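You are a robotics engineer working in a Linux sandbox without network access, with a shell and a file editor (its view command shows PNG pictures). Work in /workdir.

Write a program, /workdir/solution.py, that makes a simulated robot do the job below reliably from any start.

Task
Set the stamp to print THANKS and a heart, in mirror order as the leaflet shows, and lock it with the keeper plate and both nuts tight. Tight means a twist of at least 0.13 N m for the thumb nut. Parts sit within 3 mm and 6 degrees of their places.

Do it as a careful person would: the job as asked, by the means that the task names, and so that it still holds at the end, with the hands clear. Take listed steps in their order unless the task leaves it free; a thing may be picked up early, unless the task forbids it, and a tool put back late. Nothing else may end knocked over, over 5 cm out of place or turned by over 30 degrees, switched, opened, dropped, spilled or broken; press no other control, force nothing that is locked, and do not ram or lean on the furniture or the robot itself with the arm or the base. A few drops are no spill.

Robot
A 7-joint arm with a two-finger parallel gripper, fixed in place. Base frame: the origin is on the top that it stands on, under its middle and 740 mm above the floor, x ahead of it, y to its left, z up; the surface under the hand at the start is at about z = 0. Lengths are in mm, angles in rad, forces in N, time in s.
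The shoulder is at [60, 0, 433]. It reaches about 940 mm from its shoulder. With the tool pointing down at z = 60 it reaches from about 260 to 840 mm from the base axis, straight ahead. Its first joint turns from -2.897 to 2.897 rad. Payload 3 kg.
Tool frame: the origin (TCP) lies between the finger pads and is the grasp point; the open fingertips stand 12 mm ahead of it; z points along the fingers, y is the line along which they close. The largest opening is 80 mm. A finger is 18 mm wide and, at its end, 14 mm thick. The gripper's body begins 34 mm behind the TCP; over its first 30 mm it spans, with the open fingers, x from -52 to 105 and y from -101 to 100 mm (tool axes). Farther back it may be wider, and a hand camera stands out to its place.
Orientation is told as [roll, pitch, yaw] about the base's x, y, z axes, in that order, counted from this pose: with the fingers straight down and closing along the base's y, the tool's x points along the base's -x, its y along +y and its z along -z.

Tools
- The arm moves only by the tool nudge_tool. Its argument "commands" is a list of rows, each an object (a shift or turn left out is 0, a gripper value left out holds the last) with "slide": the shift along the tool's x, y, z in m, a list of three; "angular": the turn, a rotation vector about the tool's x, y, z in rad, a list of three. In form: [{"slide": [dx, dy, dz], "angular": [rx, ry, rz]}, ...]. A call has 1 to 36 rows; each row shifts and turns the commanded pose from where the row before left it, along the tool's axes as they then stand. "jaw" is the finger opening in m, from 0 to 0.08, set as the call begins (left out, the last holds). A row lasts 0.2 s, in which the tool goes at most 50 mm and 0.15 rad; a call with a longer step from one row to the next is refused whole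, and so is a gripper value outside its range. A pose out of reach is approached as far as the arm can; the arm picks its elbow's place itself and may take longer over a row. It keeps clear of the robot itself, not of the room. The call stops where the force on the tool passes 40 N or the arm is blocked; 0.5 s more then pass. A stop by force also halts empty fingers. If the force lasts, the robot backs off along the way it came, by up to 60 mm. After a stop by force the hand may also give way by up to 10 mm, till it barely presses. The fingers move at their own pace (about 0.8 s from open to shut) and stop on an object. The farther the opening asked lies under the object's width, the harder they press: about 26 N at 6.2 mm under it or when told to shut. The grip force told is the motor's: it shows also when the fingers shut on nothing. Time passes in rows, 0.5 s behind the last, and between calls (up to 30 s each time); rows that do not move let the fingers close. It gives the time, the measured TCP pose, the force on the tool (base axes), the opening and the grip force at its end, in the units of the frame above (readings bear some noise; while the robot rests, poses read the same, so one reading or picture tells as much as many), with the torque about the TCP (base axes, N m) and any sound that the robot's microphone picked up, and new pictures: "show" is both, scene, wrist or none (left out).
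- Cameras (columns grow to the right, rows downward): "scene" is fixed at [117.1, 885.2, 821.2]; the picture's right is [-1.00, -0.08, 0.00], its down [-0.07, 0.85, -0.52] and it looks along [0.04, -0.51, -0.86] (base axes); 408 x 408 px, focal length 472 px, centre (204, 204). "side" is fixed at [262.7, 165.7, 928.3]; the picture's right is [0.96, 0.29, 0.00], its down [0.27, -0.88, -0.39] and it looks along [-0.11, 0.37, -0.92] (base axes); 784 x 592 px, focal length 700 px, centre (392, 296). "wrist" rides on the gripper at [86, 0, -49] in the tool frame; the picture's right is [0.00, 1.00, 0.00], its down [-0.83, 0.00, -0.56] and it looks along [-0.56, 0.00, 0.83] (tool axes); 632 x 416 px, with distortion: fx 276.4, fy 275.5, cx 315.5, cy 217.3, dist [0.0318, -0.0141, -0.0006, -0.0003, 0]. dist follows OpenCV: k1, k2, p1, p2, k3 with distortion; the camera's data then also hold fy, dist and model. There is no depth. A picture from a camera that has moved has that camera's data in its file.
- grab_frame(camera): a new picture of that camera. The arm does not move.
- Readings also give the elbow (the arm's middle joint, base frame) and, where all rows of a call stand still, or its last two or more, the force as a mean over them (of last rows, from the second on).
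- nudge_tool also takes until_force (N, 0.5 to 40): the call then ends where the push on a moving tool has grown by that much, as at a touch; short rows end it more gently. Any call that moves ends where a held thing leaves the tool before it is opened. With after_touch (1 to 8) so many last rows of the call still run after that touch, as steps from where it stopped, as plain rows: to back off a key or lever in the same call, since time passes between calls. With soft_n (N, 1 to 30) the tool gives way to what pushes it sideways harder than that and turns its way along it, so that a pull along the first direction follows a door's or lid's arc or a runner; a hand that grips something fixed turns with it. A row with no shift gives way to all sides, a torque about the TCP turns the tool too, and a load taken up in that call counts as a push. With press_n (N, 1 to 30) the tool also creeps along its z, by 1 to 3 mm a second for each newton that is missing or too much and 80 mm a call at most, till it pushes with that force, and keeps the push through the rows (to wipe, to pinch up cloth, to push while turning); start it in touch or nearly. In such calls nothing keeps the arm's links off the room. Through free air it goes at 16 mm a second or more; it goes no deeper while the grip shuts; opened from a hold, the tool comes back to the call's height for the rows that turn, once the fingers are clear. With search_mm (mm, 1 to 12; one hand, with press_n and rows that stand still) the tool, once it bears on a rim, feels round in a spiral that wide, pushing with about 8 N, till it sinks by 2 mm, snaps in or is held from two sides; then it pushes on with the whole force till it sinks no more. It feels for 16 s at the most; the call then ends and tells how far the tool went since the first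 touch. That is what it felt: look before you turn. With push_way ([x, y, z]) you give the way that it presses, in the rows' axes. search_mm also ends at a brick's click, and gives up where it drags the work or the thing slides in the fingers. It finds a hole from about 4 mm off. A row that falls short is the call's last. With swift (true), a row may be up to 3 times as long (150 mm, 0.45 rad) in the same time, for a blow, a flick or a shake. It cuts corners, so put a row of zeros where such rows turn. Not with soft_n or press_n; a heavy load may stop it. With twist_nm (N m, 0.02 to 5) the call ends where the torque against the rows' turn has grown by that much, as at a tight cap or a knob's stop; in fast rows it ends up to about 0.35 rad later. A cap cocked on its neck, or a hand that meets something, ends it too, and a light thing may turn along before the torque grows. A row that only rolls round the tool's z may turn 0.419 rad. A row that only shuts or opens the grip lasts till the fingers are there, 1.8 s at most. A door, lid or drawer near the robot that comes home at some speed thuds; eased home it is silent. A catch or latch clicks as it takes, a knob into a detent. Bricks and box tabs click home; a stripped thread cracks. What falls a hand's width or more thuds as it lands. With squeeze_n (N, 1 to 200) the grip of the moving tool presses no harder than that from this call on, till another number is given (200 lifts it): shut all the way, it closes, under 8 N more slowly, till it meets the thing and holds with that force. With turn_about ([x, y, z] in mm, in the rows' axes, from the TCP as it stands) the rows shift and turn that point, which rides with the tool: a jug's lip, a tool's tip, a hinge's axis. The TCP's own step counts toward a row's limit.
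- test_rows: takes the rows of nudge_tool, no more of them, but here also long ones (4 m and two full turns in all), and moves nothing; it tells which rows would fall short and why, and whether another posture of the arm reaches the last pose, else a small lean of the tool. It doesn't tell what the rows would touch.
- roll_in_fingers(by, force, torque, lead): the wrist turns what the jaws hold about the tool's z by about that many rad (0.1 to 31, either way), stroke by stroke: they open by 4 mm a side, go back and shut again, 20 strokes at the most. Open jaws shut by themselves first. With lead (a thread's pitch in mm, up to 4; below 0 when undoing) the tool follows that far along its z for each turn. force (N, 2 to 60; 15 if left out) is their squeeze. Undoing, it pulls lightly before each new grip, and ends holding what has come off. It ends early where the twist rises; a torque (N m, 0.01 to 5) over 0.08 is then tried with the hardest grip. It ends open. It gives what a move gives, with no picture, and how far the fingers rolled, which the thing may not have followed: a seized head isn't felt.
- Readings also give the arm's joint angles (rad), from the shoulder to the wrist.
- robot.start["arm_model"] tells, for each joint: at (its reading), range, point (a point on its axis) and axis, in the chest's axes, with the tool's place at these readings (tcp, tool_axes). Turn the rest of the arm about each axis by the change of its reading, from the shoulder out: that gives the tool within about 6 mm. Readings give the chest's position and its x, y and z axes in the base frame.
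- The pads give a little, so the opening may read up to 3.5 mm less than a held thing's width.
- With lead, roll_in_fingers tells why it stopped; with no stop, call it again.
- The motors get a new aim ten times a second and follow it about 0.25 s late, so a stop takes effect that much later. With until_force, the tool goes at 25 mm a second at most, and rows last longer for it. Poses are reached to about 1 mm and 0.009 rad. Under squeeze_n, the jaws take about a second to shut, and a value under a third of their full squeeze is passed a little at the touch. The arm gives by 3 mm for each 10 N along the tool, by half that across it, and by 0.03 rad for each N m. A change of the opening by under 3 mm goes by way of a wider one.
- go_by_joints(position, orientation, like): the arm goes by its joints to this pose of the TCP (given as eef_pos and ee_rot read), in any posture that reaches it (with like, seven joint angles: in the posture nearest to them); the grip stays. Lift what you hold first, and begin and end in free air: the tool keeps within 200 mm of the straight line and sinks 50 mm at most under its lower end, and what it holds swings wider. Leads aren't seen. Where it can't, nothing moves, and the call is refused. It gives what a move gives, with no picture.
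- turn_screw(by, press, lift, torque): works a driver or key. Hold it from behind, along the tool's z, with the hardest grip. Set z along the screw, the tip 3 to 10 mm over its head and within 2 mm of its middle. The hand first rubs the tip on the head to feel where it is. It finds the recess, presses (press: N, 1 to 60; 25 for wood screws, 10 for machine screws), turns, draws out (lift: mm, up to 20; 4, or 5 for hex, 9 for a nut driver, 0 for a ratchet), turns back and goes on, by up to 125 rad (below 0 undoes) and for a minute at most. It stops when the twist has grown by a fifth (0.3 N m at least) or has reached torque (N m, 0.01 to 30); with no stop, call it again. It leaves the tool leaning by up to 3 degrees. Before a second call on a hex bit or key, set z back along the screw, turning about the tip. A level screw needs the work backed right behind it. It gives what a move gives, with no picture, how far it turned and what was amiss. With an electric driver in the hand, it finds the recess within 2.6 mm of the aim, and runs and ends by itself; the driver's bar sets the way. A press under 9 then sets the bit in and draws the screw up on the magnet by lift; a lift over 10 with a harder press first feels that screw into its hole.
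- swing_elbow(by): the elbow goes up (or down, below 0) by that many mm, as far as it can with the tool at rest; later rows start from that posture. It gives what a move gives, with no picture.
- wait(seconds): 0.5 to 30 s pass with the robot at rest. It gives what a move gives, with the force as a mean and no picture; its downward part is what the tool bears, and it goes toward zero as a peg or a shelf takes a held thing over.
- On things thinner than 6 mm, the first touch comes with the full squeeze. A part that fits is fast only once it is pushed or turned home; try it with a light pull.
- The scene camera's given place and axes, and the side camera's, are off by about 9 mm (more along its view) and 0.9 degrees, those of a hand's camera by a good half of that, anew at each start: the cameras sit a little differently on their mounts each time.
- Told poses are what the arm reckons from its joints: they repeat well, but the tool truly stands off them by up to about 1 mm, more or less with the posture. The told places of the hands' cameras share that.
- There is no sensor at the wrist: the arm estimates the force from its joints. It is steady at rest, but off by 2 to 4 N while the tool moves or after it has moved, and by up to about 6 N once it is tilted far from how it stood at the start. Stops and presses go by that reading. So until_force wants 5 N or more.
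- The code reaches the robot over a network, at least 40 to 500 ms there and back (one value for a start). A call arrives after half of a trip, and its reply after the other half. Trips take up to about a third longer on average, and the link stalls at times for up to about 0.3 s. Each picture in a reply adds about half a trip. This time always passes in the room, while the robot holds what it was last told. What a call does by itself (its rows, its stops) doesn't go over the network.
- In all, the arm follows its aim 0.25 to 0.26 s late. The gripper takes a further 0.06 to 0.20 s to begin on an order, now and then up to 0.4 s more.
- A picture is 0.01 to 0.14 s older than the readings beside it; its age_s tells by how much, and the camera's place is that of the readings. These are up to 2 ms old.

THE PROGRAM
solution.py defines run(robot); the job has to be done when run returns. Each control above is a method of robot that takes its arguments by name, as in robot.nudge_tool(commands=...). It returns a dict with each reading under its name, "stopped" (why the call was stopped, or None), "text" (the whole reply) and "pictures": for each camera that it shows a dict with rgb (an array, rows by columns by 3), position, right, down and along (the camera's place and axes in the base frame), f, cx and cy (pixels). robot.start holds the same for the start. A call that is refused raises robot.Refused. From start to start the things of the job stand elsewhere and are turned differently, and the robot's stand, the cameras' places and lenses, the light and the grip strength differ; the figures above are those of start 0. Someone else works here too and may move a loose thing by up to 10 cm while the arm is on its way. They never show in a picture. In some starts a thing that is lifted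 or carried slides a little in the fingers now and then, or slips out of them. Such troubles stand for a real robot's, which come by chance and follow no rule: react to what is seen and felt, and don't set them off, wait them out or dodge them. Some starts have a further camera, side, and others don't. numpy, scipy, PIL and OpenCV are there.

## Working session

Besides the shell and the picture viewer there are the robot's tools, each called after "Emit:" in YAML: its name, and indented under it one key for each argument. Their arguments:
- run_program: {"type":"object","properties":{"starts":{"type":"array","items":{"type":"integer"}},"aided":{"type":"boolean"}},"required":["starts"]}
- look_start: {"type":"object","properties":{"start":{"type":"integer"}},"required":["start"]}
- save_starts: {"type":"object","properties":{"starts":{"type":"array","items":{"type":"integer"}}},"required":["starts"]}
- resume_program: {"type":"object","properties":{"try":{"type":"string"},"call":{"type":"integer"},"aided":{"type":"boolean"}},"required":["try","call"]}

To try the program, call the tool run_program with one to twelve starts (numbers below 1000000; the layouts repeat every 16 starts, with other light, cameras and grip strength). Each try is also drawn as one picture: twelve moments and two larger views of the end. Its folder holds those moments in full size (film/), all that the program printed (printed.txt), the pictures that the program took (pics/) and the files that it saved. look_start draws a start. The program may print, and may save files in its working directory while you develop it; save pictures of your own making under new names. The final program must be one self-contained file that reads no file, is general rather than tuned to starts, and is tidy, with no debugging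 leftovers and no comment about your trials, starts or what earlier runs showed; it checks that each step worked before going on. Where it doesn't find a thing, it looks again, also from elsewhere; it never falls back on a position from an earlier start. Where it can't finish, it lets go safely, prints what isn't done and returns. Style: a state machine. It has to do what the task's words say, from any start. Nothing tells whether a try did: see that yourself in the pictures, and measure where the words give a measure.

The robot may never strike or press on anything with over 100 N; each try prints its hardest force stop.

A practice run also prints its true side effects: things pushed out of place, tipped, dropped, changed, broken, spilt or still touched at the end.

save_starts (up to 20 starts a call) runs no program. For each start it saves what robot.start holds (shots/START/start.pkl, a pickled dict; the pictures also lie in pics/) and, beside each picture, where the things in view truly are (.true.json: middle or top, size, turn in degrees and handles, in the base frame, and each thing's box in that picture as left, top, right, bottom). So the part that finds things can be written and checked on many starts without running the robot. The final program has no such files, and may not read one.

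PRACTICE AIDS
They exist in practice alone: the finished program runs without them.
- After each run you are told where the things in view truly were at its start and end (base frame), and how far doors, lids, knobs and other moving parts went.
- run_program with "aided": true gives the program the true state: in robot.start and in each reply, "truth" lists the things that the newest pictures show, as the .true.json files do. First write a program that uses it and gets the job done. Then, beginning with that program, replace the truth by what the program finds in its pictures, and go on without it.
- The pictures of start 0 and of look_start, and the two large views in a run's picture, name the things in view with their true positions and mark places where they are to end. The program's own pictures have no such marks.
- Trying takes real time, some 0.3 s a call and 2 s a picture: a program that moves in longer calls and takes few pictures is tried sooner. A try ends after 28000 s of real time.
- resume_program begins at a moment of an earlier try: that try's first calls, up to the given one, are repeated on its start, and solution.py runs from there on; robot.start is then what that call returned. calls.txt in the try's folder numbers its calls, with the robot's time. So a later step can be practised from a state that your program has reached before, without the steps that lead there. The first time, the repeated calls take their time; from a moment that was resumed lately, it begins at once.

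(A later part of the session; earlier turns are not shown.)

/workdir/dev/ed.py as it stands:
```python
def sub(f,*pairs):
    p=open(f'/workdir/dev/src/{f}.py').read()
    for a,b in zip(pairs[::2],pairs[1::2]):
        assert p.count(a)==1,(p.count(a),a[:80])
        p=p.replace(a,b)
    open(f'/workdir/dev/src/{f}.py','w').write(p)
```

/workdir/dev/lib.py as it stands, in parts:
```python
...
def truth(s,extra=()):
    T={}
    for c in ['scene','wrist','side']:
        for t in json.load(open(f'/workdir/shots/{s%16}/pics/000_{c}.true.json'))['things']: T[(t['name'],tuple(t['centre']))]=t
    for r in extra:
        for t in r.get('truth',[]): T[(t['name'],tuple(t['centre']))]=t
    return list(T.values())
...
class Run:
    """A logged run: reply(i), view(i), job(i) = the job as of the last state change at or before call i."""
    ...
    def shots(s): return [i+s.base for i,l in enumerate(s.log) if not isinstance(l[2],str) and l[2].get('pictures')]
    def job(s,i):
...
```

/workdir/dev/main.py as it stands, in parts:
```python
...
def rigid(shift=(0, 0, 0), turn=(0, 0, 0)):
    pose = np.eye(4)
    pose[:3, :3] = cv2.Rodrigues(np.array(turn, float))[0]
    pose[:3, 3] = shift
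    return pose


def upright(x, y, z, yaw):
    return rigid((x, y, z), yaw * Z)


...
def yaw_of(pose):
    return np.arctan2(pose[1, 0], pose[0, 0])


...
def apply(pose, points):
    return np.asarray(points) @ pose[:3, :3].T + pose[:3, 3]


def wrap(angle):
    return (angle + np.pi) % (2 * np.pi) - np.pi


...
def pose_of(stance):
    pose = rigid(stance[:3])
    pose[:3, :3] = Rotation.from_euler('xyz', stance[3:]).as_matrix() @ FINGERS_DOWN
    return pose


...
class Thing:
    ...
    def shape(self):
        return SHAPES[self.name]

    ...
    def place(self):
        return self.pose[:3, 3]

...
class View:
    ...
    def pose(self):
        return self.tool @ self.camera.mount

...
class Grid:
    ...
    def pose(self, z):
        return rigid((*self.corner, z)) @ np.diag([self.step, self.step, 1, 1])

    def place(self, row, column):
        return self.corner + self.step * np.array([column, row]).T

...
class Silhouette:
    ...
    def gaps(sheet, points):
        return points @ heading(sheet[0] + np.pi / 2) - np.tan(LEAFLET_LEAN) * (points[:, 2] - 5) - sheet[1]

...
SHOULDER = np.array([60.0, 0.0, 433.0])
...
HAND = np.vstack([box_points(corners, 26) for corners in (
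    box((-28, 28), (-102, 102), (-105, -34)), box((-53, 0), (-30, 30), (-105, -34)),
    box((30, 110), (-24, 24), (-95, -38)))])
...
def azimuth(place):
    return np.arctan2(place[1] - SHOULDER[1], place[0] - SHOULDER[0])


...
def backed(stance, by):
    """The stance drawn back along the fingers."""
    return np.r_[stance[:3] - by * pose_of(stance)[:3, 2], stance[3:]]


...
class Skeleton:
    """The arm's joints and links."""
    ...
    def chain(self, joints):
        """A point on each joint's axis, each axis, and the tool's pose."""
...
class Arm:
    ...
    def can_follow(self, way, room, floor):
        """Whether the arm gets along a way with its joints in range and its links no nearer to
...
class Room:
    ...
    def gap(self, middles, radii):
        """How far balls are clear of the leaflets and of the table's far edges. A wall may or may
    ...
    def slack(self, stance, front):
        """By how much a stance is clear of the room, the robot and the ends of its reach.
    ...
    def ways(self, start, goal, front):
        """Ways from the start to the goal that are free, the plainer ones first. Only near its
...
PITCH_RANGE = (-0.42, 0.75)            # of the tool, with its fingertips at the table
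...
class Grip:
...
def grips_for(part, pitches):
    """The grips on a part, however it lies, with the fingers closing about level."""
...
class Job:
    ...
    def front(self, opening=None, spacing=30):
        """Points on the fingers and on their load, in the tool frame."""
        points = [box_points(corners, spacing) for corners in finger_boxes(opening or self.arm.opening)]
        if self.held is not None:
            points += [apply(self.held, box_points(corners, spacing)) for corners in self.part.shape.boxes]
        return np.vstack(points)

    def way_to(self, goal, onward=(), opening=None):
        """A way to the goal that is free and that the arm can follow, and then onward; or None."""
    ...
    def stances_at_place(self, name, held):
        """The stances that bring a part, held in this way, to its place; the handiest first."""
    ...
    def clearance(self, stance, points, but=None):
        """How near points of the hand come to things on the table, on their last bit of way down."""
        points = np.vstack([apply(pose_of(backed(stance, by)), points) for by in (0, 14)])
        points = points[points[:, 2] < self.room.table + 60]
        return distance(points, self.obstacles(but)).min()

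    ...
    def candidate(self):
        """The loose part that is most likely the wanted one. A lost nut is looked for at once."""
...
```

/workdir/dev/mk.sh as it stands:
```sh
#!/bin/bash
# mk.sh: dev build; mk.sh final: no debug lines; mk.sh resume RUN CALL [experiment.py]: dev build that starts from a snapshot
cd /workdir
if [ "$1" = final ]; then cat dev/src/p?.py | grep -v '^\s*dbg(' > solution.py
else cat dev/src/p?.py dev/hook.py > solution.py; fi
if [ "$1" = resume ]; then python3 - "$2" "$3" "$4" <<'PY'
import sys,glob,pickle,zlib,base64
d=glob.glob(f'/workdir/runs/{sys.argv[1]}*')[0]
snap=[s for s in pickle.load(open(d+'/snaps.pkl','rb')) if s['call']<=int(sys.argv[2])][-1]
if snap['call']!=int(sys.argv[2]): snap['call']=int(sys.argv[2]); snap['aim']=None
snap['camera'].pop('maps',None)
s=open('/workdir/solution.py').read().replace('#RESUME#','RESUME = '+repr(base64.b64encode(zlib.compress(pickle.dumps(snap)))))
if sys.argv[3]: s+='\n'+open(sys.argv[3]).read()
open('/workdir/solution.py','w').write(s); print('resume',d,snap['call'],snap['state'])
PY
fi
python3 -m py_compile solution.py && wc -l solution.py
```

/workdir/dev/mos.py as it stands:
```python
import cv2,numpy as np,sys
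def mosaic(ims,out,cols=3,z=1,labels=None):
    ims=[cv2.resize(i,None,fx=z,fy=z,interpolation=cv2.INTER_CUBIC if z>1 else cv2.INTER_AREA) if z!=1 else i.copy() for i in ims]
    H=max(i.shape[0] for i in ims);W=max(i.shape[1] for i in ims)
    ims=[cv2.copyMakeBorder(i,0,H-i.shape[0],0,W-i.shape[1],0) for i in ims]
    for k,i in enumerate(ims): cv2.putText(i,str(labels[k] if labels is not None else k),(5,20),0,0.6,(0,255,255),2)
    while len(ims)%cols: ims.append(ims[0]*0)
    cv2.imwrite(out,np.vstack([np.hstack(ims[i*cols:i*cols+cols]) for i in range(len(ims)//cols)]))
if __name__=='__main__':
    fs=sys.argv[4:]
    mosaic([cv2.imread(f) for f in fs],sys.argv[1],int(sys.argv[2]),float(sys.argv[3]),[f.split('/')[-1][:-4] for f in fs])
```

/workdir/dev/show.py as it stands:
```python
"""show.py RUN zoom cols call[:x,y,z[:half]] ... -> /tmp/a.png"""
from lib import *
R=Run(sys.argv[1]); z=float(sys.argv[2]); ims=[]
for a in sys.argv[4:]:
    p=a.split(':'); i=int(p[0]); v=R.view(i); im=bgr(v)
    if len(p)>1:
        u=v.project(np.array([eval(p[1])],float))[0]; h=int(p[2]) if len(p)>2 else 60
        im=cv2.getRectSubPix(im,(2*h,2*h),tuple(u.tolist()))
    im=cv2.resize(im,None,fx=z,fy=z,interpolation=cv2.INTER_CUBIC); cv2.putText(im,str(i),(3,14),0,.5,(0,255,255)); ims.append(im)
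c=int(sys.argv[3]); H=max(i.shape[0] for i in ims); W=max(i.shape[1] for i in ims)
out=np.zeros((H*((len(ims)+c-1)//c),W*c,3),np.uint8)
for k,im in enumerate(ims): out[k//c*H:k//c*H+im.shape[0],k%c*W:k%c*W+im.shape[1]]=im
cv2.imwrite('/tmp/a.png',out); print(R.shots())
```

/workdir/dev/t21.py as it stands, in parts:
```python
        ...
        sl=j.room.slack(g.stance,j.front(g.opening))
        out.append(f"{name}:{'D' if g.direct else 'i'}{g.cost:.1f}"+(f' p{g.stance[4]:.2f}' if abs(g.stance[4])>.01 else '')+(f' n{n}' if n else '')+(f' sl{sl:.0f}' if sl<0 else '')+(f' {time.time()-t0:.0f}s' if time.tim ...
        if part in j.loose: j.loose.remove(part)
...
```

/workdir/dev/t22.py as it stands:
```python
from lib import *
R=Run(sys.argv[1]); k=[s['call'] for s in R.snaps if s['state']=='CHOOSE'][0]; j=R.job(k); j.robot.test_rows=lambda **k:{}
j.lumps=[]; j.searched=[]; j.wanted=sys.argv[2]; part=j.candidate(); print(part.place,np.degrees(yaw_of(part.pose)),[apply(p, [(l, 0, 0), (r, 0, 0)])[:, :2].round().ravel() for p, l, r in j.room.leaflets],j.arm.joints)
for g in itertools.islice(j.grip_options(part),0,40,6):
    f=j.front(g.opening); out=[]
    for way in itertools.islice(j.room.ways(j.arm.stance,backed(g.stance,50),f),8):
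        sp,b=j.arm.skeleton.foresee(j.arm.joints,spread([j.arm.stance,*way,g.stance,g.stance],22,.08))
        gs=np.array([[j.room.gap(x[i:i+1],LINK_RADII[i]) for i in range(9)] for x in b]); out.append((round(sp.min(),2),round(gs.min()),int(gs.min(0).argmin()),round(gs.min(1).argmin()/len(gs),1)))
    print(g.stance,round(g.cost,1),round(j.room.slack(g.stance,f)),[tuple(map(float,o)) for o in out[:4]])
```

```bash
cd /workdir/dev; python3 - <<'E'
from lib import *
for s in (1,2,5):
    for t in truth(s):
        if 'leaf' in t['name']: print(s,{k:v for k,v in t.items() if k not in('box',)})
R=Run('018_start2'); print(R.shots()[:16])
E
python3 show.py 018_start2 1 2 100 9 >/dev/null; python3 - <<'E'
import cv2,numpy as np
a=cv2.imread('/tmp/a.png'); b=cv2.imread('/workdir/shots/2/pics/000_scene.png'); b=cv2.resize(b,(a.shape[0],)*2); cv2.imwrite('/tmp/a.png',np.hstack([a,b]))
E
```

```text
2 {'name': 'leaflet', 'centre': [-24.0, 683.0, 133.0], 'size': [420.0, 193.0, 265.0], 'yaw': 52.0, 'tilt': 0, 'foot_top_z': [0.0, 265.0]}
5 {'name': 'leaflet', 'centre': [-120.0, 587.0, 133.0], 'size': [420.0, 193.0, 265.0], 'yaw': 44.0, 'tilt': 0, 'foot_top_z': [0.0, 265.0]}
[0, 2, 3, 4, 5, 6, 7, 9, 11, 13, 15, 17, 23, 31, 33, 45]
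```

View /tmp/a.png

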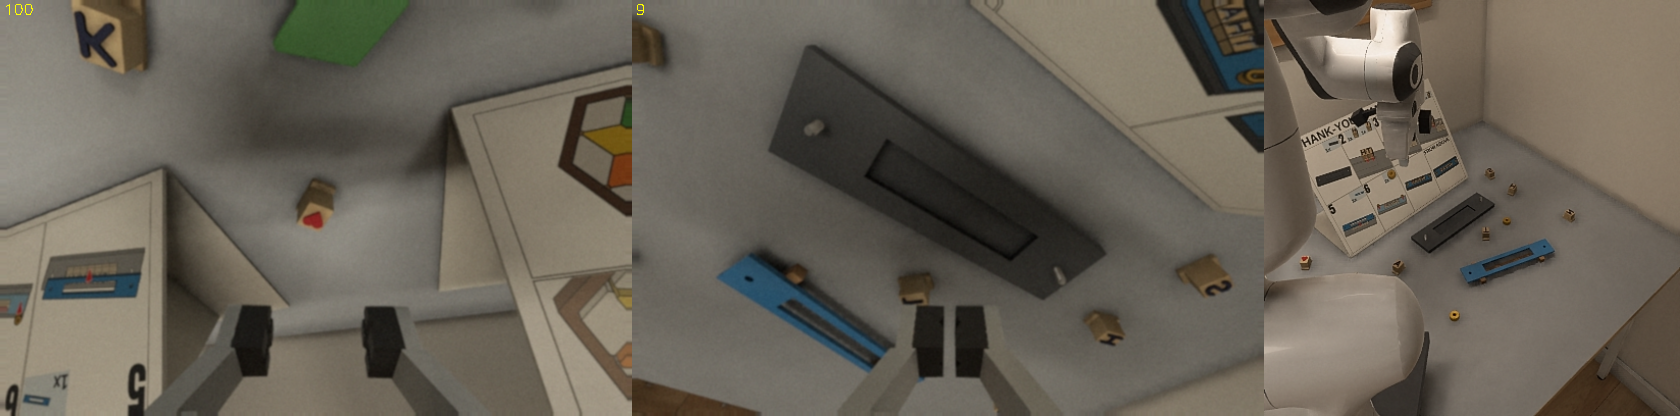

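```bash
cd /workdir/dev; cat > t23.py <<'E'
from lib import *
for tag,name in (('018_start2','heart'),('018_start1','T'),('018_start5','T'),('018_start2','S')):
    R=Run(tag); k=[s['call'] for s in R.snaps if s['state']=='CHOOSE'][0]; j=R.job(k)
    j.lumps=[]; j.searched=[]; j.wanted=name; part=j.candidate(); f=j.front(38); out=[]
    for yaw in np.arange(-1.8,3.4,0.1):
        for pitch in (-0.42,-0.25,0,0.25,0.5,0.75,0.9,1.05):
            for roll in (0,-0.3,0.3,-0.45,0.45):
                s=np.r_[part.place[:2],15.5+12*np.cos(pitch)+9*abs(np.sin(pitch)),roll,pitch,azimuth(part.place)+yaw]
                out.append((round(j.room.slack(s,f)),roll,pitch,round(np.degrees(wrap(4*(s[5]-yaw_of(part.pose)))/4))))
    out.sort(reverse=True)
    print(tag,name,out[:4],'\n   noroll',[o for o in out if not o[1]][:4],'\n   <=.75',[o for o in out if not o[1] and o[2]<.8][:4])
E
python3 t23.py
```

```text
018_start2 heart [(-10, 0.45, 0, -28), (-10, 0.45, 0, -33), (-10, 0.3, 0, -28), (-11, -0.45, 0, 20)] 
   noroll [(-16, 0, 0, -22), (-17, 0, 0, -28), (-21, 0, 0.25, 14), (-22, 0, 1.05, 33)] 
   <=.75 [(-16, 0, 0, -22), (-17, 0, 0, -28), (-21, 0, 0.25, 14), (-23, 0, 0.25, 20)]
018_start1 T [(10, -0.45, 0, -31), (8, 0.45, 0, 17), (8, 0.45, -0.25, 23), (7, -0.45, 0.25, -26)] 
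   noroll [(6, 0, 0, 28), (-1, 0, 0, 34), (-1, 0, 0, -31), (-2, 0, 0, 23)] 
   <=.75 [(6, 0, 0, 28), (-1, 0, 0, 34), (-1, 0, 0, -31), (-2, 0, 0, 23)]
018_start5 T [(31, 0, 0.75, -36), (30, 0.3, 0.75, -8), (30, 0.3, 0.75, -14), (30, 0.3, 0.75, -19)] 
   noroll [(31, 0, 0.75, -36), (28, 0, 0.75, -31), (23, 0, 0.75, -42), (22, 0, 0.9, 42)] 
   <=.75 [(31, 0, 0.75, -36), (28, 0, 0.75, -31), (23, 0, 0.75, -42), (20, 0, 0.75, -25)]
018_start2 S [(18, -0.45, -0.25, 39), (16, -0.45, -0.25, 33), (15, -0.45, 0.25, -11), (15, -0.45, 0, -34)] 
   noroll [(-7, 0, -0.42, -24), (-10, 0, 0.5, 0), (-10, 0, 0.5, -5), (-10, 0, -0.42, 3)] 
   <=.75 [(-7, 0, -0.42, -24), (-10, 0, 0.5, 0), (-10, 0, 0.5, -5), (-10, 0, -0.42, 3)]
```

```bash
cd /workdir/dev; cat > t24.py <<'E'
from lib import *
import re
for d in sorted(glob.glob('/workdir/runs/018*'))+sorted(glob.glob('/workdir/runs/009*')):
    s=int(d.split('start')[1]); sn=[x for x in pickle.load(open(d+'/snaps.pkl','rb')) if x['state']=='CHOOSE']
    if not sn: continue
    L=sn[0]['room']['leaflets']; out=[round(r-l) for p,l,r in L]
    for t in truth(s):
        if t['name']=='leaflet':
            T=upright(*t['centre'][:2],0,np.radians(t['yaw']))@rigid((0,-96.5,0))
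            out.append([apply(inv(T)@p,[(l,0,0),(r,0,0)])[:,:2].round().ravel().tolist() for p,l,r in L if norm(apply(p,((l+r)/2,0,0))-T[:3,3])<150])
    print(s,out)
E
python3 t24.py
```

```text
0 [428, [[-226.0, 1.0, 202.0, -3.0]]]
1 [453, 420]
2 [427, 420, [[-225.0, -6.0, 203.0, -6.0]]]
3 [437, 420]
4 [452, 420]
5 [451, 420, [[-223.0, -3.0, 227.0, 0.0]]]
6 [434, 420, [[-211.0, -8.0, 223.0, -5.0]]]
7 [437, 420, [[-222.0, -5.0, 215.0, -8.0]]]
13 [447, 420]
```

```bash
cd /workdir/dev; python3 - <<'E'
from ed import sub
sub('p3','''                           hand[:len(HAND), 2].min() - self.table - 4,
''','''                           hand[:len(HAND), 2].min() - self.table - 4, hand[:, 2].min() - self.table + 0.5,
''','4 * rigid_limits','10 * rigid_limits')
sub('p4','''# their offset from its middle, how much wider than it they open, and by how much they are askew.
GRIP_CHOICES = {
    'block': ({9: 0, 15.5: 1.6, 2: 1}, {-2: 0, 3: 0.2, -7: 1, 7: 1}, {18: 0, 9: 1.1}, {0: 0, 0.3: 1.5, -0.3: 1.5}),
    'nut': ({3: 0}, {0: 0}, {17: 0, 8: 1.1}, {0: 0}),
    'plate': ({0.8: 0, 2.3: 1}, {0: 0, 15: 1.5, -15: 1.5}, {17: 0, 9: 1}, {0: 0}),
}
''','''# their offset from its middle, how much wider than it they open, and their roll and yaw against it.
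SQUARE = {(0, 0): 0}
ASKEW = {(roll, yaw): 12 * abs(roll) + 7 * abs(yaw) for roll in (0, 0.3, -0.3) for yaw in (0, 0.3, -0.3, 0.55, -0.55)}
GRIP_CHOICES = {
    'block': ({9: 0, 15.5: 1.6, 2: 1}, {-2: 0, 3: 0.2, -7: 1, 7: 1}, {18: 0, 9: 1.1}, ASKEW),
    'nut': ({3: 0}, {0: 0}, {17: 0, 8: 1.1}, SQUARE),
    'plate': ({0.8: 0, 2.3: 1}, {0: 0, 15: 1.5, -15: 1.5}, {17: 0, 9: 1}, SQUARE),
}
HOVER = 50.0                           # from this far back the hand takes its last look at a part
''',
'''    skew: float                        # the fingers turn the part by this as they shut
    width: float                       # what they read then
''','''    skew: tuple                        # roll and yaw by which the fingers come askew to that
    width: float                       # what the shut fingers read
''',
'(0, 0, 0, 0, 0, self.skew)','(0, 0, 0, self.skew[0], 0, self.skew[1])',
'''                opening = (width if pose[2, 2] > 0.95 else extent[axis] - 3) + gap + 18 * abs(skew)
                yield Grip(pose, hold, skew, width, opening, direct and not skew,
                           cost + gaps[gap] + skews[skew] + 8 * (not direct or skew != 0))
''','''                opening = (width if pose[2, 2] > 0.95 else extent[axis] - 3) + gap + 15 * max(map(abs, skew))
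                plain = direct and not any(skew)
                yield Grip(pose, hold, skew, width, opening, plain, cost + gaps[gap] + skews[skew] + 8 * (not plain))
''',
'''LEAST_SLACK = -14.0                    # the safety margin may be used up where nothing else will do
''','''LEAFLET_MARGIN = 14.0                  # once the camera is calibrated
LEAST_SLACK = -22.0                    # where nothing else will do, the hand feels its way this close
''','1.0, -LEAST_SLACK','1.0, LEAFLET_MARGIN',
'''        for way in itertools.islice(self.room.ways(self.arm.stance, goal, front), 8):
            if self.arm.can_follow([*way, *onward], self.room, max(floor, LEAST_SLACK)):
                return way
        return None

    def follow(self, way, look=False, **options):
''','''        for way in itertools.islice(self.room.ways(self.arm.stance, goal, front), 8 * (floor >= LEAST_SLACK)):
            if self.arm.can_follow([*way, *onward], self.room, floor):
                return way
        return None

    def follow(self, way, look=False, **options):
        """Moves along a way; warily, if it begins or ends near a leaflet or a wall."""
        if min(self.room.gap(apply(pose_of(end), HAND), 0) for end in (self.arm.aim, way[-1])) < -4:
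            options['until_force'] = 12
''',
'if slack > LEAST_SLACK + 5:','if slack > LEAST_SLACK / 2:',
'''        def cost(grip):
            stance = grip.stance
            failures = sum(norm((stance - old) * (1, 1, 1, 40, 40, 40)) < 12 for old in self.failed_grips)
            return grip.cost + 6 * failures + 0.3 * abs(stance[5] - self.arm.stance[5])

        pitches = (0,) if only_direct else (0, 0.25, -0.25, 0.5, *PITCH_RANGE)
        grips = [grip for grip in grips_for(part, pitches) if grip.direct or not only_direct]
        hands, tight = {}, []
        for grip in sorted(grips, key=cost):
            if grip.opening not in hands:
                hands[grip.opening] = self.front(grip.opening), np.vstack([self.front(grip.opening, 5), HAND])
            coarse, fine = hands[grip.opening]
            slack = self.room.slack(grip.stance, coarse)
            if slack < LEAST_SLACK or (grip.direct and not self.stances_at_place(part.name, inv(grip.hold))):
                continue
            if slack < 0:
                tight.append((cost(grip) - slack, grip, fine))
            elif self.clearance(grip.stance, fine, part) > 1.5:
                yield grip
        for _, grip, fine in sorted(tight, key=lambda option: option[0]) * (not only_direct):
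            if self.clearance(grip.stance, fine, part) > 1.5:
                yield grip
''','''        options, hands, tight = [], {}, []
        for grip in grips_for(part, (0,) if only_direct else (0, 0.25, -0.25, 0.5, *PITCH_RANGE)):
            if grip.direct or not only_direct:
                stance = grip.stance
                failures = sum(norm((stance - old) * (1, 1, 1, 40, 40, 40)) < 11 for old in self.failed_grips)
                options.append((grip.cost + 6 * failures + 0.3 * abs(stance[5] - self.arm.stance[5]), grip, stance))
        for cost, grip, stance in sorted(options, key=lambda option: option[0]):
            if grip.opening not in hands:
                hands[grip.opening] = self.front(grip.opening), np.vstack([self.front(grip.opening, 5), HAND])
            coarse, fine = hands[grip.opening]
            slack = self.room.slack(stance, coarse)
            if slack < LEAST_SLACK or (grip.direct and not self.stances_at_place(part.name, inv(grip.hold))):
                continue
            slack = min(slack, self.room.slack(backed(stance, HOVER), coarse))
            if slack < 0:
                tight.append((cost - slack, grip, fine))
            elif self.clearance(stance, fine, part) > 1.5:
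                yield grip
        for _, grip, fine in sorted(tight, key=lambda option: option[0]) * (not only_direct):
            if self.clearance(grip.stance, fine, part) > 1.5:
                yield grip
''',
'self.way_to(backed(grip.stance, 50),','self.way_to(backed(grip.stance, HOVER),',
'''        view = self.follow(way, look=True, jaw=grip.opening / 1000)
''','''        self.failed_grips.append(grip.stance)
        view = self.follow(way, look=True, jaw=grip.opening / 1000)
        self.failed_grips.pop()
''',
'''        if abs(self.arm.opening - grip.width) > 1.6:
''','''        if abs(self.arm.opening - grip.width) > (10 if any(grip.skew) else 1.6):
''')
E
sed -i "s/+(f' n{n}' if n else '')/+(f' k{g.skew}' if any(g.skew) else '')+(f' n{n}' if n else '')/" t21.py; python3 t21.py 018_start{0,1,2,3,4,5,6,7} | grep -v lumps
```

```text
    T:D0.6 | H:D0.6 | A:D0.6 | N:D0.6 | K:D0.6 | S:D0.6 | heart:i8.5 | plate:D2.1 | nut:D1.0
    T:i12.4 k(0, 0.55) | H:i9.9 p-0.42 | A:i9.4 p0.25 | N:D0.6 | K:i9.6 p-0.25 | S:D0.6 | heart:D0.6 | plate:D2.1 | nut:D1.0
    T:D0.6 | H:i9.3 p0.25 | A:D0.6 | N:D0.6 | K:i8.5 | S:i14.1 p0.25 k(-0.3, 0) | heart:i14.3 k(-0.3, 0.3) sl-13 | plate:D2.1 | nut:D1.0
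    T:i11.5 p-0.25 k(0, -0.3) | H:D0.6 | A:i8.5 | N:D0.6 | K:i8.5 | S:D0.6 | heart:i9.4 p-0.25 | plate:D2.1 | nut:D1.0
    T:i8.5 | H:D0.6 | A:i9.4 p-0.25 | N:D0.6 | K:i9.9 p-0.42 | S:D0.6 | heart:i8.5 | plate:D2.1 | nut:D1.0
    T:i16.3 p-0.42 k(0, -0.55) | H:i9.4 p-0.25 | A:D0.6 | N:D0.6 | K:i9.9 p-0.42 | S:D0.6 | heart:D0.6 | plate:D2.1 | nut:D1.0
    T:D0.6 | H:D0.6 | A:D0.6 | N:D0.6 | K:D0.6 | S:D0.6 | heart:i10.2 p0.50 | plate:D2.1 | nut:D1.0 n1
    T:D0.6 | H:i8.5 | A:D0.6 | N:D0.6 | K:D0.6 | S:D0.6 | heart:i9.4 p-0.25 | plate:NOGRIP | nut:i10.2 p-0.25
```

```bash
cd /workdir/dev; sed -i 's/j.lumps=\[\]; j.searched=\[\]; j.wanted=sys.argv\[2\]/j.lumps=[]; j.searched=[]; j.last_seen=None; j.wanted=sys.argv[2]/; s/0,40,6/0,40,int(sys.argv[3])/' t22.py; python3 t22.py 018_start7 plate 1; python3 - <<'E'
from lib import *
R=Run('018_start7'); k=[s['call'] for s in R.snaps if s['state']=='CHOOSE'][0]; j=R.job(k); j.lumps=[]
for g in grips_for(j.plate,(0,)):
    if g.opening>55: print(g.stance,round(j.room.slack(g.stance,j.front(g.opening))),round(j.room.slack(backed(g.stance,50),j.front(g.opening))),len(j.stances_at_place('plate',inv(g.hold))),j.clearance(g.stance,np.vstack([j.front(g.opening,5),HAND]),j.plate).round(1))
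E
```

```text
[ 88.05 308.87  12.06] 45.69329107806101 [array([-123.,  452.,  209.,  737.]), array([-557.,  -24., -262.,  276.])] [ 1.26  0.43  0.14  2.45 -2.09  0.22 -0.73]
[ 98.53 319.61  24.86   0.     0.     3.94] 3.6 31 [(0.43, 27.0, 2.0, 0.3), (0.15, 27.0, 1.0, 0.6), (0.16, 28.0, 2.0, 0.5), (0.23, 27.0, 2.0, 0.2)]
[ 98.53 319.61  24.86   0.     0.     0.8 ] 3.6 31 [(0.21, 27.0, 2.0, 0.2), (0.21, 27.0, 2.0, 0.7), (0.2, 27.0, 2.0, 0.5), (0.23, 26.0, 3.0, 0.9)]
[ 98.53 319.61  24.86   0.     0.     3.94] 4.6 31 [(0.43, 27.0, 2.0, 0.3), (0.15, 27.0, 1.0, 0.6), (0.16, 28.0, 2.0, 0.5), (0.23, 27.0, 2.0, 0.2)]
[ 98.53 319.61  24.86   0.     0.     0.8 ] 4.6 31 [(0.21, 27.0, 2.0, 0.2), (0.21, 27.0, 2.0, 0.7), (0.2, 27.0, 2.0, 0.5), (0.23, 26.0, 3.0, 0.9)]
[ 98.53 319.61  26.36   0.     0.     3.94] 5.3 31 [(0.42, 27.0, 2.0, 0.3), (0.15, 27.0, 1.0, 0.6), (0.16, 28.0, 2.0, 0.5), (0.23, 27.0, 2.0, 0.2)]
[ 98.53 319.61  26.36   0.     0.     0.8 ] 5.3 31 [(0.21, 27.0, 2.0, 0.2), (0.2, 27.0, 2.0, 0.7), (0.2, 27.0, 2.0, 0.5), (0.23, 26.0, 3.0, 0.9)]
[ 98.53 319.61  26.36   0.     0.     3.94] 6.3 31 [(0.42, 27.0, 2.0, 0.3), (0.15, 27.0, 1.0, 0.6), (0.16, 28.0, 2.0, 0.5), (0.23, 27.0, 2.0, 0.2)]
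[ 98.53 319.61  26.36   0.     0.     0.8 ] 6.3 31 [(0.21, 27.0, 2.0, 0.2), (0.2, 27.0, 2.0, 0.7), (0.2, 27.0, 2.0, 0.5), (0.23, 26.0, 3.0, 0.9)]
[ 88.05 308.87  24.86   0.     0.     3.94] 2.1 -14 [(0.42, 27.0, 2.0, 0.2), (0.07, 27.0, 2.0, 0.4), (0.08, 28.0, 0.0, 0.6), (0.18, 27.0, 2.0, 0.2)]
[ 88.05 308.87  24.86   0.     0.     3.94] 3.1 -14 [(0.42, 27.0, 2.0, 0.2), (0.07, 27.0, 2.0, 0.4), (0.08, 28.0, 0.0, 0.6), (0.18, 27.0, 2.0, 0.2)]
[ 88.05 308.87  26.36   0.     0.     3.94] 3.8 -14 [(0.42, 27.0, 2.0, 0.2), (0.08, 27.0, 2.0, 0.4), (0.09, 28.0, 0.0, 0.6), (0.18, 27.0, 2.0, 0.2)]
[ 88.05 308.87  26.36   0.     0.     3.94] 4.8 -14 [(0.42, 27.0, 2.0, 0.2), (0.08, 27.0, 2.0, 0.4), (0.09, 28.0, 0.0, 0.6), (0.18, 27.0, 2.0, 0.2)]
[ 88.05 308.87  24.86   0.     0.     0.8 ] -56 -213 2 6.8
[ 98.53 319.61  24.86   0.     0.     0.8 ] 31 -115 2 6.8
[ 77.58 298.14  24.86   0.     0.     0.8 ] -159 -307 2 9.6
[ 88.05 308.87  26.36   0.     0.     0.8 ] -56 -222 2 8.3
[ 98.53 319.61  26.36   0.     0.     0.8 ] 31 -123 2 8.3
[ 77.58 298.14  26.36   0.     0.     0.8 ] -163 -316 2 9.6
[ 88.05 308.87  24.86   0.     0.     3.94] -14 -213 2 6.8
[ 98.53 319.61  24.86   0.     0.     3.94] 31 -115 2 6.8
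[ 77.58 298.14  24.86   0.     0.     3.94] -121 -307 2 9.6
[ 88.05 308.87  26.36   0.     0.     3.94] -14 -222 2 8.3
[ 98.53 319.61  26.36   0.     0.     3.94] 31 -123 2 8.3
[ 77.58 298.14  26.36   0.     0.     3.94] -121 -316 2 9.6
```

```bash
cd /workdir/dev; python3 - <<'E'
from lib import *
st=pickle.load(open('/workdir/shots/0/start.pkl','rb')); S=Skeleton(st)
for q4 in (2.5,2.7,2.8,2.9,2.98,3.04):
    P,A,E=S.chain(np.array([0,0,0,q4,0,0.3,0])); print(q4,norm(P[4]-P[1]).round(),P[1].round(),end=' | ')
print()
R=Run('018_start5')
for k,(n,kw,r) in enumerate(R.log):
    if not isinstance(r,str) and 'joint angles' in r and r['joint angles'][3]>2.75:
        q=np.array(r['joint angles']); P,A,E=S.chain(q); ax=E[:3,2]; neck=E[:3,3]-207*ax; inw=SHOULDER-neck-ax*(ax@(SHOULDER-neck)); w=neck+88*inw/norm(inw)
        print(k,r['eef_pos'],r['ee_rot'],q,norm(P[4]-P[1]).round(),norm(w-SHOULDER).round(),(r['stopped'] or '')[:30])
        if k>60: break
E
```

```text
2.5 383.0 [ 60.   0. 433.] | 2.7 321.0 [ 60.   0. 433.] | 2.8 289.0 [ 60.   0. 433.] | 2.9 257.0 [ 60.   0. 433.] | 2.98 231.0 [ 60.   0. 433.] | 3.04 211.0 [ 60.   0. 433.] | 
27 [117.9, 263.8, 165.1] [-0.005, 0.148, 1.349] [ 0.43 -0.04  0.96  3.01  0.1   0.3  -0.06] 220.0 220.0 
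29 [110.5, 269.5, 108.3] [0.003, 0.157, 2.874] [ 0.66  0.35  0.48  2.82 -1.62  0.32 -0.14] 284.0 224.0 
41 [-88.7, 247.6, 155.0] [0.002, -0.15, -2.437] [ 0.77  0.21  1.07  3.   -0.46  0.12 -1.56] 225.0 219.0 
45 [234.2, 218.6, 165.4] [0.003, 0.145, -2.295] [ 0.37  0.11  0.18  2.89 -1.79 -0.02 -1.64] 261.0 179.0 
46 [234.2, 218.7, 165.3] [0.003, 0.145, -2.295] [ 0.37  0.11  0.18  2.89 -1.79 -0.02 -1.64] 261.0 179.0 
47 [233.7, 219.0, 184.8] [0.0, 0.155, -2.295] [ 0.61 -0.03 -0.05  3.03 -1.27 -0.04 -2.15] 214.0 171.0 
48 [233.8, 219.1, 184.8] [0.002, 0.155, -2.295] [ 0.61 -0.03 -0.05  3.03 -1.27 -0.04 -2.15] 214.0 171.0 
49 [233.7, 218.8, 185.8] [0.002, 0.155, -2.295] [ 0.61 -0.04 -0.05  3.04 -1.24 -0.04 -2.18] 211.0 170.0 
50 [233.3, 218.7, 185.9] [-0.002, 0.159, -2.296] [ 0.61 -0.03 -0.05  3.03 -1.28 -0.05 -2.15] 214.0 170.0 
51 [233.6, 218.8, 186.5] [-0.002, 0.161, -2.296] [ 0.61 -0.04 -0.05  3.04 -1.25 -0.05 -2.17] 211.0 169.0 
52 [233.6, 218.8, 186.5] [-0.002, 0.161, -2.296] [ 0.61 -0.04 -0.05  3.04 -1.25 -0.05 -2.17] 211.0 169.0 
53 [233.6, 218.8, 186.5] [-0.002, 0.161, -2.296] [ 0.61 -0.04 -0.05  3.04 -1.25 -0.05 -2.17] 211.0 169.0 
54 [233.6, 218.8, 186.5] [-0.002, 0.159, -2.296] [ 0.61 -0.04 -0.05  3.04 -1.25 -0.05 -2.17] 211.0 169.0 
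55 [233.6, 218.8, 186.5] [-0.002, 0.159, -2.296] [ 0.61 -0.04 -0.05  3.04 -1.25 -0.05 -2.17] 211.0 169.0 
56 [233.6, 218.8, 186.4] [-0.002, 0.159, -2.296] [ 0.61 -0.04 -0.05  3.04 -1.25 -0.05 -2.17] 211.0 169.0 
57 [233.6, 218.8, 186.4] [-0.002, 0.159, -2.296] [ 0.61 -0.04 -0.05  3.04 -1.25 -0.05 -2.17] 211.0 169.0 
58 [233.6, 218.8, 186.4] [-0.002, 0.159, -2.296] [ 0.61 -0.04 -0.05  3.04 -1.25 -0.05 -2.17] 211.0 169.0 
59 [233.6, 218.8, 186.4] [-0.002, 0.159, -2.296] [ 0.61 -0.04 -0.05  3.04 -1.25 -0.05 -2.17] 211.0 169.0 
60 [233.6, 218.8, 186.4] [-0.002, 0.159, -2.296] [ 0.61 -0.04 -0.05  3.04 -1.25 -0.05 -2.17] 211.0 169.0 
61 [233.6, 218.8, 186.4] [-0.002, 0.159, -2.296] [ 0.61 -0.04 -0.05  3.04 -1.25 -0.05 -2.17] 211.0 169.0 
```

```bash
cd /workdir/dev; python3 - <<'E'
from ed import sub
sub('p3','WRIST_REACH = (290.0, 711.0)','WRIST_REACH = (240.0, 711.0)')
E
python3 t21.py 018_start{4,7} | grep -v lumps; ./mk.sh; python3 -m pyflakes ../solution.py 2>/dev/null | head
```

```text
    T:i8.5 | H:D0.6 | A:i9.4 p-0.25 | N:D0.6 | K:i9.9 p-0.42 | S:D0.6 | heart:i8.5 | plate:D2.1 | nut:D1.0
    T:D0.6 | H:i8.5 | A:D0.6 | N:D0.6 | K:D0.6 | S:D0.6 | heart:i9.4 p-0.25 | plate:D3.6 | nut:i10.2 p-0.25
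2101 solution.py
```

Emit:
run_program:
  starts: [0,1,2,4,5,7]

```text
start 0: the program ran to its end; ended at 648 s after 344 calls; force stops 0; side effects: none; picture: runs/019_start0/film.png
truly, at the start (base frame, mm): stamp frame middle [55.0, 495.0, 14.0], turned 43.0 degrees; letter t block middle [-93.0, 341.0, 13.0], turned 156.0 degrees; letter h block middle [274.0, 478.0, 13.0], turned 168.0 degrees; letter a block middle [-121.0, 439.0, 13.0], turned 164.0 degrees; letter n block middle [357.0, 388.0, 13.0], turned -107.0 degrees; letter k block middle [-59.0, 397.0, 13.0], turned -144.0 degrees; letter s block middle [190.0, 709.0, 13.0], turned 139.0 degrees; heart block middle [-78.0, 479.0, 13.0], turned -110.0 degrees; keeper plate middle [77.0, 392.0, 15.0], turned 44.0 degrees; thumb nut middle [-31.0, 513.0, 6.0], turned -39.0 degrees; thumb nut middle [329.0, 608.0, 6.0], turned -148.0 degrees; leaflet middle [-104.0, 669.0, 133.0], turned 42.0 degrees; plate rest middle [77.0, 392.0, 6.0], turned 44.0 degrees; tall diamond tile middle [-240.0, 296.0, 11.0], turned 50.0 degrees; low diamond tile middle [-183.0, 240.0, 7.0], turned 38.0 degrees; tall diamond tile middle [-127.0, 183.0, 11.0], turned 47.0 degrees
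truly, at the end (base frame, mm): stamp frame middle [55.0, 495.0, 14.0], turned 43.0 degrees; letter t block middle [95.0, 532.0, 21.0], turned 43.0 degrees; letter h block middle [82.0, 520.0, 21.0], turned 42.0 degrees; letter a block middle [69.0, 508.0, 21.0], turned 42.0 degrees; letter n block middle [55.0, 495.0, 21.0], turned 42.0 degrees; letter k block middle [41.0, 483.0, 21.0], turned 42.0 degrees; letter s block middle [28.0, 471.0, 21.0], turned 42.0 degrees; heart block middle [-135.0, 372.0, 13.0], turned 156.0 degrees; keeper plate middle [77.0, 392.0, 15.0], turned 44.0 degrees; thumb nut middle [-31.0, 513.0, 6.0], turned -39.0 degrees; thumb nut middle [329.0, 608.0, 6.0], turned -148.0 degrees; tall diamond tile middle [-240.0, 296.0, 11.0], turned 50.0 degrees; low diamond tile middle [-183.0, 240.0, 7.0], turned 38.0 degrees; tall diamond tile middle [-127.0, 183.0, 11.0], turned 47.0 degrees; plate rest middle [77.0, 392.0, 6.0], turned 44.0 degrees; low diamond tile middle [-310.0, 226.0, 7.0], turned 48.0 degrees
SET_BLOCK (S): stopped in row 8: the held thing left the tool; the commanded pose is now the measured one
PUT_ASIDE (heart): out of reach, approached as far as the arm can
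SET_BLOCK (heart): no way for the hand to the frame
SET_BLOCK (heart): no way for the hand to the frame
SET_BLOCK (heart): no way for the hand to the frame
SET_BLOCK (heart): no way for the hand to the frame
SET_BLOCK (heart): no way for the hand to the frame
SET_BLOCK (heart): no way for the hand to the frame
SET_BLOCK (heart): no way for the hand to the frame
SET_BLOCK (heart): no way for the hand to the frame
SET_BLOCK (heart): no way for the hand to the frame
Not done: the heart block, the plate, the first nut, the second nut

start 1: the program ran to its end; ended at 896 s after 616 calls; force stops 0; side effects: none; picture: runs/019_start1/film.png
truly, at the start (base frame, mm): stamp frame middle [347.0, 314.0, 14.0], turned -1.0 degrees; letter t block middle [55.0, 478.0, 13.0], turned -177.0 degrees; letter h block middle [306.0, 102.0, 13.0], turned -112.0 degrees; letter a block middle [163.0, 390.0, 13.0], turned 40.0 degrees; letter n block middle [443.0, 67.0, 13.0], turned 151.0 degrees; letter k block middle [338.0, 386.0, 13.0], turned -47.0 degrees; letter s block middle [579.0, 265.0, 13.0], turned -158.0 degrees; heart block middle [256.0, 396.0, 13.0], turned 113.0 degrees; keeper plate middle [343.0, 217.0, 15.0], turned 3.0 degrees; thumb nut middle [146.0, 297.0, 6.0], turned 129.0 degrees; thumb nut middle [503.0, 344.0, 6.0], turned 102.0 degrees
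truly, at the end (base frame, mm): stamp frame middle [348.0, 312.0, 14.0], turned 0.0 degrees; letter t block middle [403.0, 312.0, 21.0], turned 0.0 degrees; letter h block middle [385.0, 312.0, 21.0], turned 180.0 degrees; letter a block middle [367.0, 312.0, 21.0], turned 0.0 degrees; letter n block middle [349.0, 312.0, 21.0], turned 180.0 degrees; letter k block middle [330.0, 312.0, 21.0], turned 0.0 degrees; letter s block middle [312.0, 313.0, 21.0], turned 180.0 degrees; heart block middle [293.0, 313.0, 21.0], turned -1.0 degrees; keeper plate middle [348.0, 312.0, 16.0], turned 0.0 degrees; thumb nut middle [248.0, 312.0, 24.0], turned 109.0 degrees; thumb nut middle [448.0, 312.0, 24.0], turned 81.0 degrees; plate rest middle [343.0, 217.0, 6.0], turned 3.0 degrees; leaflet middle [364.0, 546.0, 133.0], turned 2.0 degrees; low diamond tile middle [-10.0, 299.0, 7.0], turned -7.0 degrees; tall diamond tile middle [-10.0, 379.0, 11.0], turned 5.0 degrees; tall diamond tile middle [-10.0, 219.0, 11.0], turned 2.0 degrees
Twist on the first nut: about 0.19 N m
Twist on the second nut: about 0.22 N m
The stamp is set and locked.

start 2: the program ran to its end; ended at 767 s after 524 calls; force stops 1, the hardest at 40 N; side effects: none; picture: runs/019_start2/film.png
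truly, at the start (base frame, mm): stamp frame middle [158.0, 600.0, 14.0], turned -131.0 degrees; letter t block middle [241.0, 556.0, 13.0], turned -173.0 degrees; letter h block middle [310.0, 734.0, 13.0], turned -26.0 degrees; letter a block middle [41.0, 433.0, 13.0], turned -29.0 degrees; letter n block middle [460.0, 638.0, 13.0], turned 47.0 degrees; letter k block middle [-49.0, 389.0, 13.0], turned 9.0 degrees; letter s block middle [245.0, 802.0, 13.0], turned -144.0 degrees; heart block middle [-178.0, 432.0, 13.0], turned 4.0 degrees; keeper plate middle [297.0, 470.0, 15.0], turned 28.0 degrees; thumb nut middle [183.0, 314.0, 6.0], turned 31.0 degrees; thumb nut middle [294.0, 610.0, 6.0], turned 128.0 degrees; leaflet middle [-24.0, 683.0, 133.0], turned 52.0 degrees; plate rest middle [297.0, 470.0, 6.0], turned 28.0 degrees; tall diamond tile middle [-134.0, 332.0, 11.0], turned 50.0 degrees; low diamond tile middle [-77.0, 275.0, 7.0], turned 38.0 degrees; tall diamond tile middle [-21.0, 218.0, 11.0], turned 47.0 degrees
truly, at the end (base frame, mm): stamp frame middle [157.0, 599.0, 14.0], turned -131.0 degrees; letter t block middle [193.0, 640.0, 21.0], turned 49.0 degrees; letter h block middle [181.0, 627.0, 21.0], turned -131.0 degrees; letter a block middle [169.0, 613.0, 21.0], turned 49.0 degrees; letter n block middle [157.0, 600.0, 21.0], turned -131.0 degrees; letter k block middle [145.0, 586.0, 21.0], turned 49.0 degrees; letter s block middle [133.0, 572.0, 21.0], turned -131.0 degrees; heart block middle [122.0, 559.0, 21.0], turned 49.0 degrees; keeper plate middle [157.0, 599.0, 16.0], turned 49.0 degrees; thumb nut middle [223.0, 674.0, 24.0], turned 1.0 degrees; thumb nut middle [91.0, 524.0, 24.0], turned 122.0 degrees;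 leaflet middle [-24.0, 683.0, 133.0], turned 52.0 degrees; plate rest middle [297.0, 471.0, 6.0], turned 28.0 degrees; tall diamond tile middle [-134.0, 332.0, 11.0], turned 50.0 degrees; low diamond tile middle [-77.0, 275.0, 7.0], turned 38.0 degrees; tall diamond tile middle [-21.0, 218.0, 11.0], turned 47.0 degrees
TIGHTEN (nut): stopped in row 2: the force on the tool passed its limit at 40 N (the readings are from after the stop); the commanded pose is now the measured one
Twist on the first nut: about 0.16 N m
Twist on the second nut: about 0.29 N m
The stamp is set and locked.

start 4: the program ran to its end; ended at 964 s after 637 calls; force stops 2, the hardest at 40 N; side effects: none; picture: runs/019_start4/film.png
truly, at the start (base frame, mm): stamp frame middle [32.0, 437.0, 14.0], turned 46.0 degrees; letter t block middle [-325.0, 448.0, 13.0], turned -48.0 degrees; letter h block middle [195.0, 572.0, 13.0], turned 34.0 degrees; letter a block middle [-83.0, 440.0, 13.0], turned 18.0 degrees; letter n block middle [252.0, 517.0, 13.0], turned 23.0 degrees; letter k block middle [-108.0, 259.0, 13.0], turned 15.0 degrees; letter s block middle [121.0, 563.0, 13.0], turned -119.0 degrees; heart block middle [33.0, 535.0, 13.0], turned -166.0 degrees; keeper plate middle [119.0, 367.0, 15.0], turned 46.0 degrees; thumb nut middle [-158.0, 334.0, 6.0], turned 20.0 degrees; thumb nut middle [254.0, 416.0, 6.0], turned -65.0 degrees; plate rest middle [119.0, 367.0, 6.0], turned 46.0 degrees
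truly, at the end (base frame, mm): stamp frame middle [34.0, 435.0, 14.0], turned 46.0 degrees; letter t block middle [72.0, 475.0, 21.0], turned 46.0 degrees; letter h block middle [59.0, 462.0, 21.0], turned 46.0 degrees; letter a block middle [47.0, 449.0, 21.0], turned 46.0 degrees; letter n block middle [34.0, 436.0, 21.0], turned 46.0 degrees; letter k block middle [22.0, 424.0, 21.0], turned 46.0 degrees; letter s block middle [9.0, 410.0, 21.0], turned -134.0 degrees; heart block middle [-5.0, 397.0, 21.0], turned 46.0 degrees; keeper plate middle [33.0, 436.0, 16.0], turned 46.0 degrees; thumb nut middle [104.0, 507.0, 24.0], turned 11.0 degrees; thumb nut middle [-36.0, 364.0, 24.0], turned -74.0 degrees; plate rest middle [119.0, 367.0, 6.0], turned 46.0 degrees; leaflet middle [-85.0, 665.0, 133.0], turned 49.0 degrees; low diamond tile middle [-218.0, 204.0, 7.0], turned 38.0 degrees; tall diamond tile middle [-162.0, 148.0, 11.0], turned 47.0 degrees; tall diamond tile middle [-275.0, 261.0, 11.0], turned 50.0 degrees
TIGHTEN (nut): stopped in row 2: the force on the tool passed its limit at 40 N (the readings are from after the stop); the commanded pose is now the measured one
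TIGHTEN (nut): stopped in row 2: the force on the tool passed its limit at 40 N (the readings are from after the stop); the commanded pose is now the measured one
Twist on the first nut: about 0.22 N m
Twist on the second nut: about 0.26 N m
The stamp is set and locked.

start 5: the program ran to its end; ended at 808 s after 591 calls; force stops 1, the hardest at 40 N; side effects: none; picture: runs/019_start5/film.png
truly, at the start (base frame, mm): stamp frame middle [46.0, 396.0, 14.0], turned 40.0 degrees; letter t block middle [-37.0, 253.0, 13.0], turned 125.0 degrees; letter h block middle [84.0, 559.0, 13.0], turned 173.0 degrees; letter a block middle [32.0, 502.0, 13.0], turned 128.0 degrees; letter n block middle [142.0, 576.0, 13.0], turned 42.0 degrees; letter k block middle [203.0, 235.0, 13.0], turned -129.0 degrees; letter s block middle [315.0, 370.0, 13.0], turned 165.0 degrees; heart block middle [-18.0, 448.0, 13.0], turned -23.0 degrees; keeper plate middle [165.0, 344.0, 15.0], turned 43.0 degrees; thumb nut middle [-92.0, 277.0, 6.0], turned 74.0 degrees; thumb nut middle [215.0, 503.0, 6.0], turned -5.0 degrees; leaflet middle [-120.0, 587.0, 133.0], turned 44.0 degrees; plate rest middle [165.0, 344.0, 6.0], turned 43.0 degrees; tall diamond tile middle [-240.0, 226.0, 11.0], turned 50.0 degrees; low diamond tile middle [-183.0, 169.0, 7.0], turned 38.0 degrees
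truly, at the end (base frame, mm): stamp frame middle [47.0, 395.0, 14.0], turned 41.0 degrees; letter t block middle [88.0, 431.0, 21.0], turned 41.0 degrees; letter h block middle [75.0, 419.0, 21.0], turned 41.0 degrees; letter a block middle [61.0, 408.0, 21.0], turned 41.0 degrees; letter n block middle [47.0, 396.0, 21.0], turned 41.0 degrees; letter k block middle [34.0, 384.0, 21.0], turned 41.0 degrees; letter s block middle [20.0, 372.0, 21.0], turned 41.0 degrees; heart block middle [6.0, 361.0, 21.0], turned 41.0 degrees; keeper plate middle [46.0, 395.0, 16.0], turned 41.0 degrees; thumb nut middle [-29.0, 330.0, 24.0], turned 24.0 degrees; thumb nut middle [123.0, 460.0, 24.0], turned -80.0 degrees; plate rest middle [164.0, 345.0, 6.0], turned 43.0 degrees; leaflet middle [-120.0, 587.0, 133.0], turned 44.0 degrees; low diamond tile middle [-183.0, 169.0, 7.0], turned 38.0 degrees; tall diamond tile middle [-127.0, 112.0, 11.0], turned 47.0 degrees; tall diamond tile middle [-240.0, 226.0, 11.0], turned 50.0 degrees
SET_NUT (nut): stopped in row 7: the held thing left the tool; the commanded pose is now the measured one
TIGHTEN (nut): stopped in row 2: the force on the tool passed its limit at 40 N (the readings are from after the stop); the commanded pose is now the measured one
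Twist on the first nut: about 0.15 N m
Twist on the second nut: about 0.18 N m
The stamp is set and locked.

start 7: the program ran to its end; ended at 735 s after 416 calls; force stops 1, the hardest at 40 N; side effects: none; picture: runs/019_start7/film.png
truly, at the start (base frame, mm): stamp frame middle [107.0, 461.0, 14.0], turned 48.0 degrees; letter t block middle [-32.0, 365.0, 13.0], turned 96.0 degrees; letter h block middle [238.0, 661.0, 13.0], turned -145.0 degrees; letter a block middle [72.0, 539.0, 13.0], turned -39.0 degrees; letter n block middle [251.0, 501.0, 13.0], turned -158.0 degrees; letter k block middle [-118.0, 401.0, 13.0], turned -119.0 degrees; letter s block middle [306.0, 353.0, 13.0], turned -81.0 degrees; heart block middle [-117.0, 295.0, 13.0], turned 151.0 degrees; keeper plate middle [87.0, 309.0, 15.0], turned 46.0 degrees; thumb nut middle [118.0, 611.0, 6.0], turned 161.0 degrees; thumb nut middle [216.0, 619.0, 6.0], turned -131.0 degrees; plate rest middle [87.0, 309.0, 6.0], turned 46.0 degrees; leaflet middle [-22.0, 674.0, 133.0], turned 41.0 degrees
truly, at the end (base frame, mm): stamp frame middle [107.0, 461.0, 14.0], turned 48.0 degrees; letter t block middle [144.0, 503.0, 21.0], turned 48.0 degrees; letter h block middle [132.0, 489.0, 21.0], turned 48.0 degrees; letter a block middle [120.0, 476.0, 21.0], turned 48.0 degrees; letter n block middle [108.0, 462.0, 21.0], turned -132.0 degrees; letter k block middle [95.0, 449.0, 21.0], turned 48.0 degrees; letter s block middle [83.0, 435.0, 21.0], turned -132.0 degrees; heart block middle [71.0, 421.0, 21.0], turned 48.0 degrees; keeper plate middle [107.0, 462.0, 16.0], turned 48.0 degrees; thumb nut middle [93.0, 614.0, 10.0], turned -50.0 degrees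; thumb nut middle [173.0, 536.0, 24.0], turned -164.0 degrees
SET_BLOCK (H): stopped in row 15: the held thing left the tool; the commanded pose is now the measured one
PUT_ASIDE (heart): stopped in row 10: the held thing left the tool; the commanded pose is now the measured one
PUT_ASIDE (nut): stopped in row 11: the held thing left the tool; the commanded pose is now the measured one
RUN_DOWN (nut): stopped in row 2: the force on the tool passed its limit at 40 N (the readings are from after the stop); the commanded pose is now the measured one
APPROACH (nut): no grip has room
APPROACH (nut): no grip has room
APPROACH (nut): no grip has room
APPROACH (nut): no grip has room
APPROACH (nut): no grip has room
APPROACH (nut): no grip has room
APPROACH (nut): no grip has room
APPROACH (nut): no grip has room
APPROACH (nut): no grip has room
APPROACH (nut): no grip has room
Not done: the second nut
```

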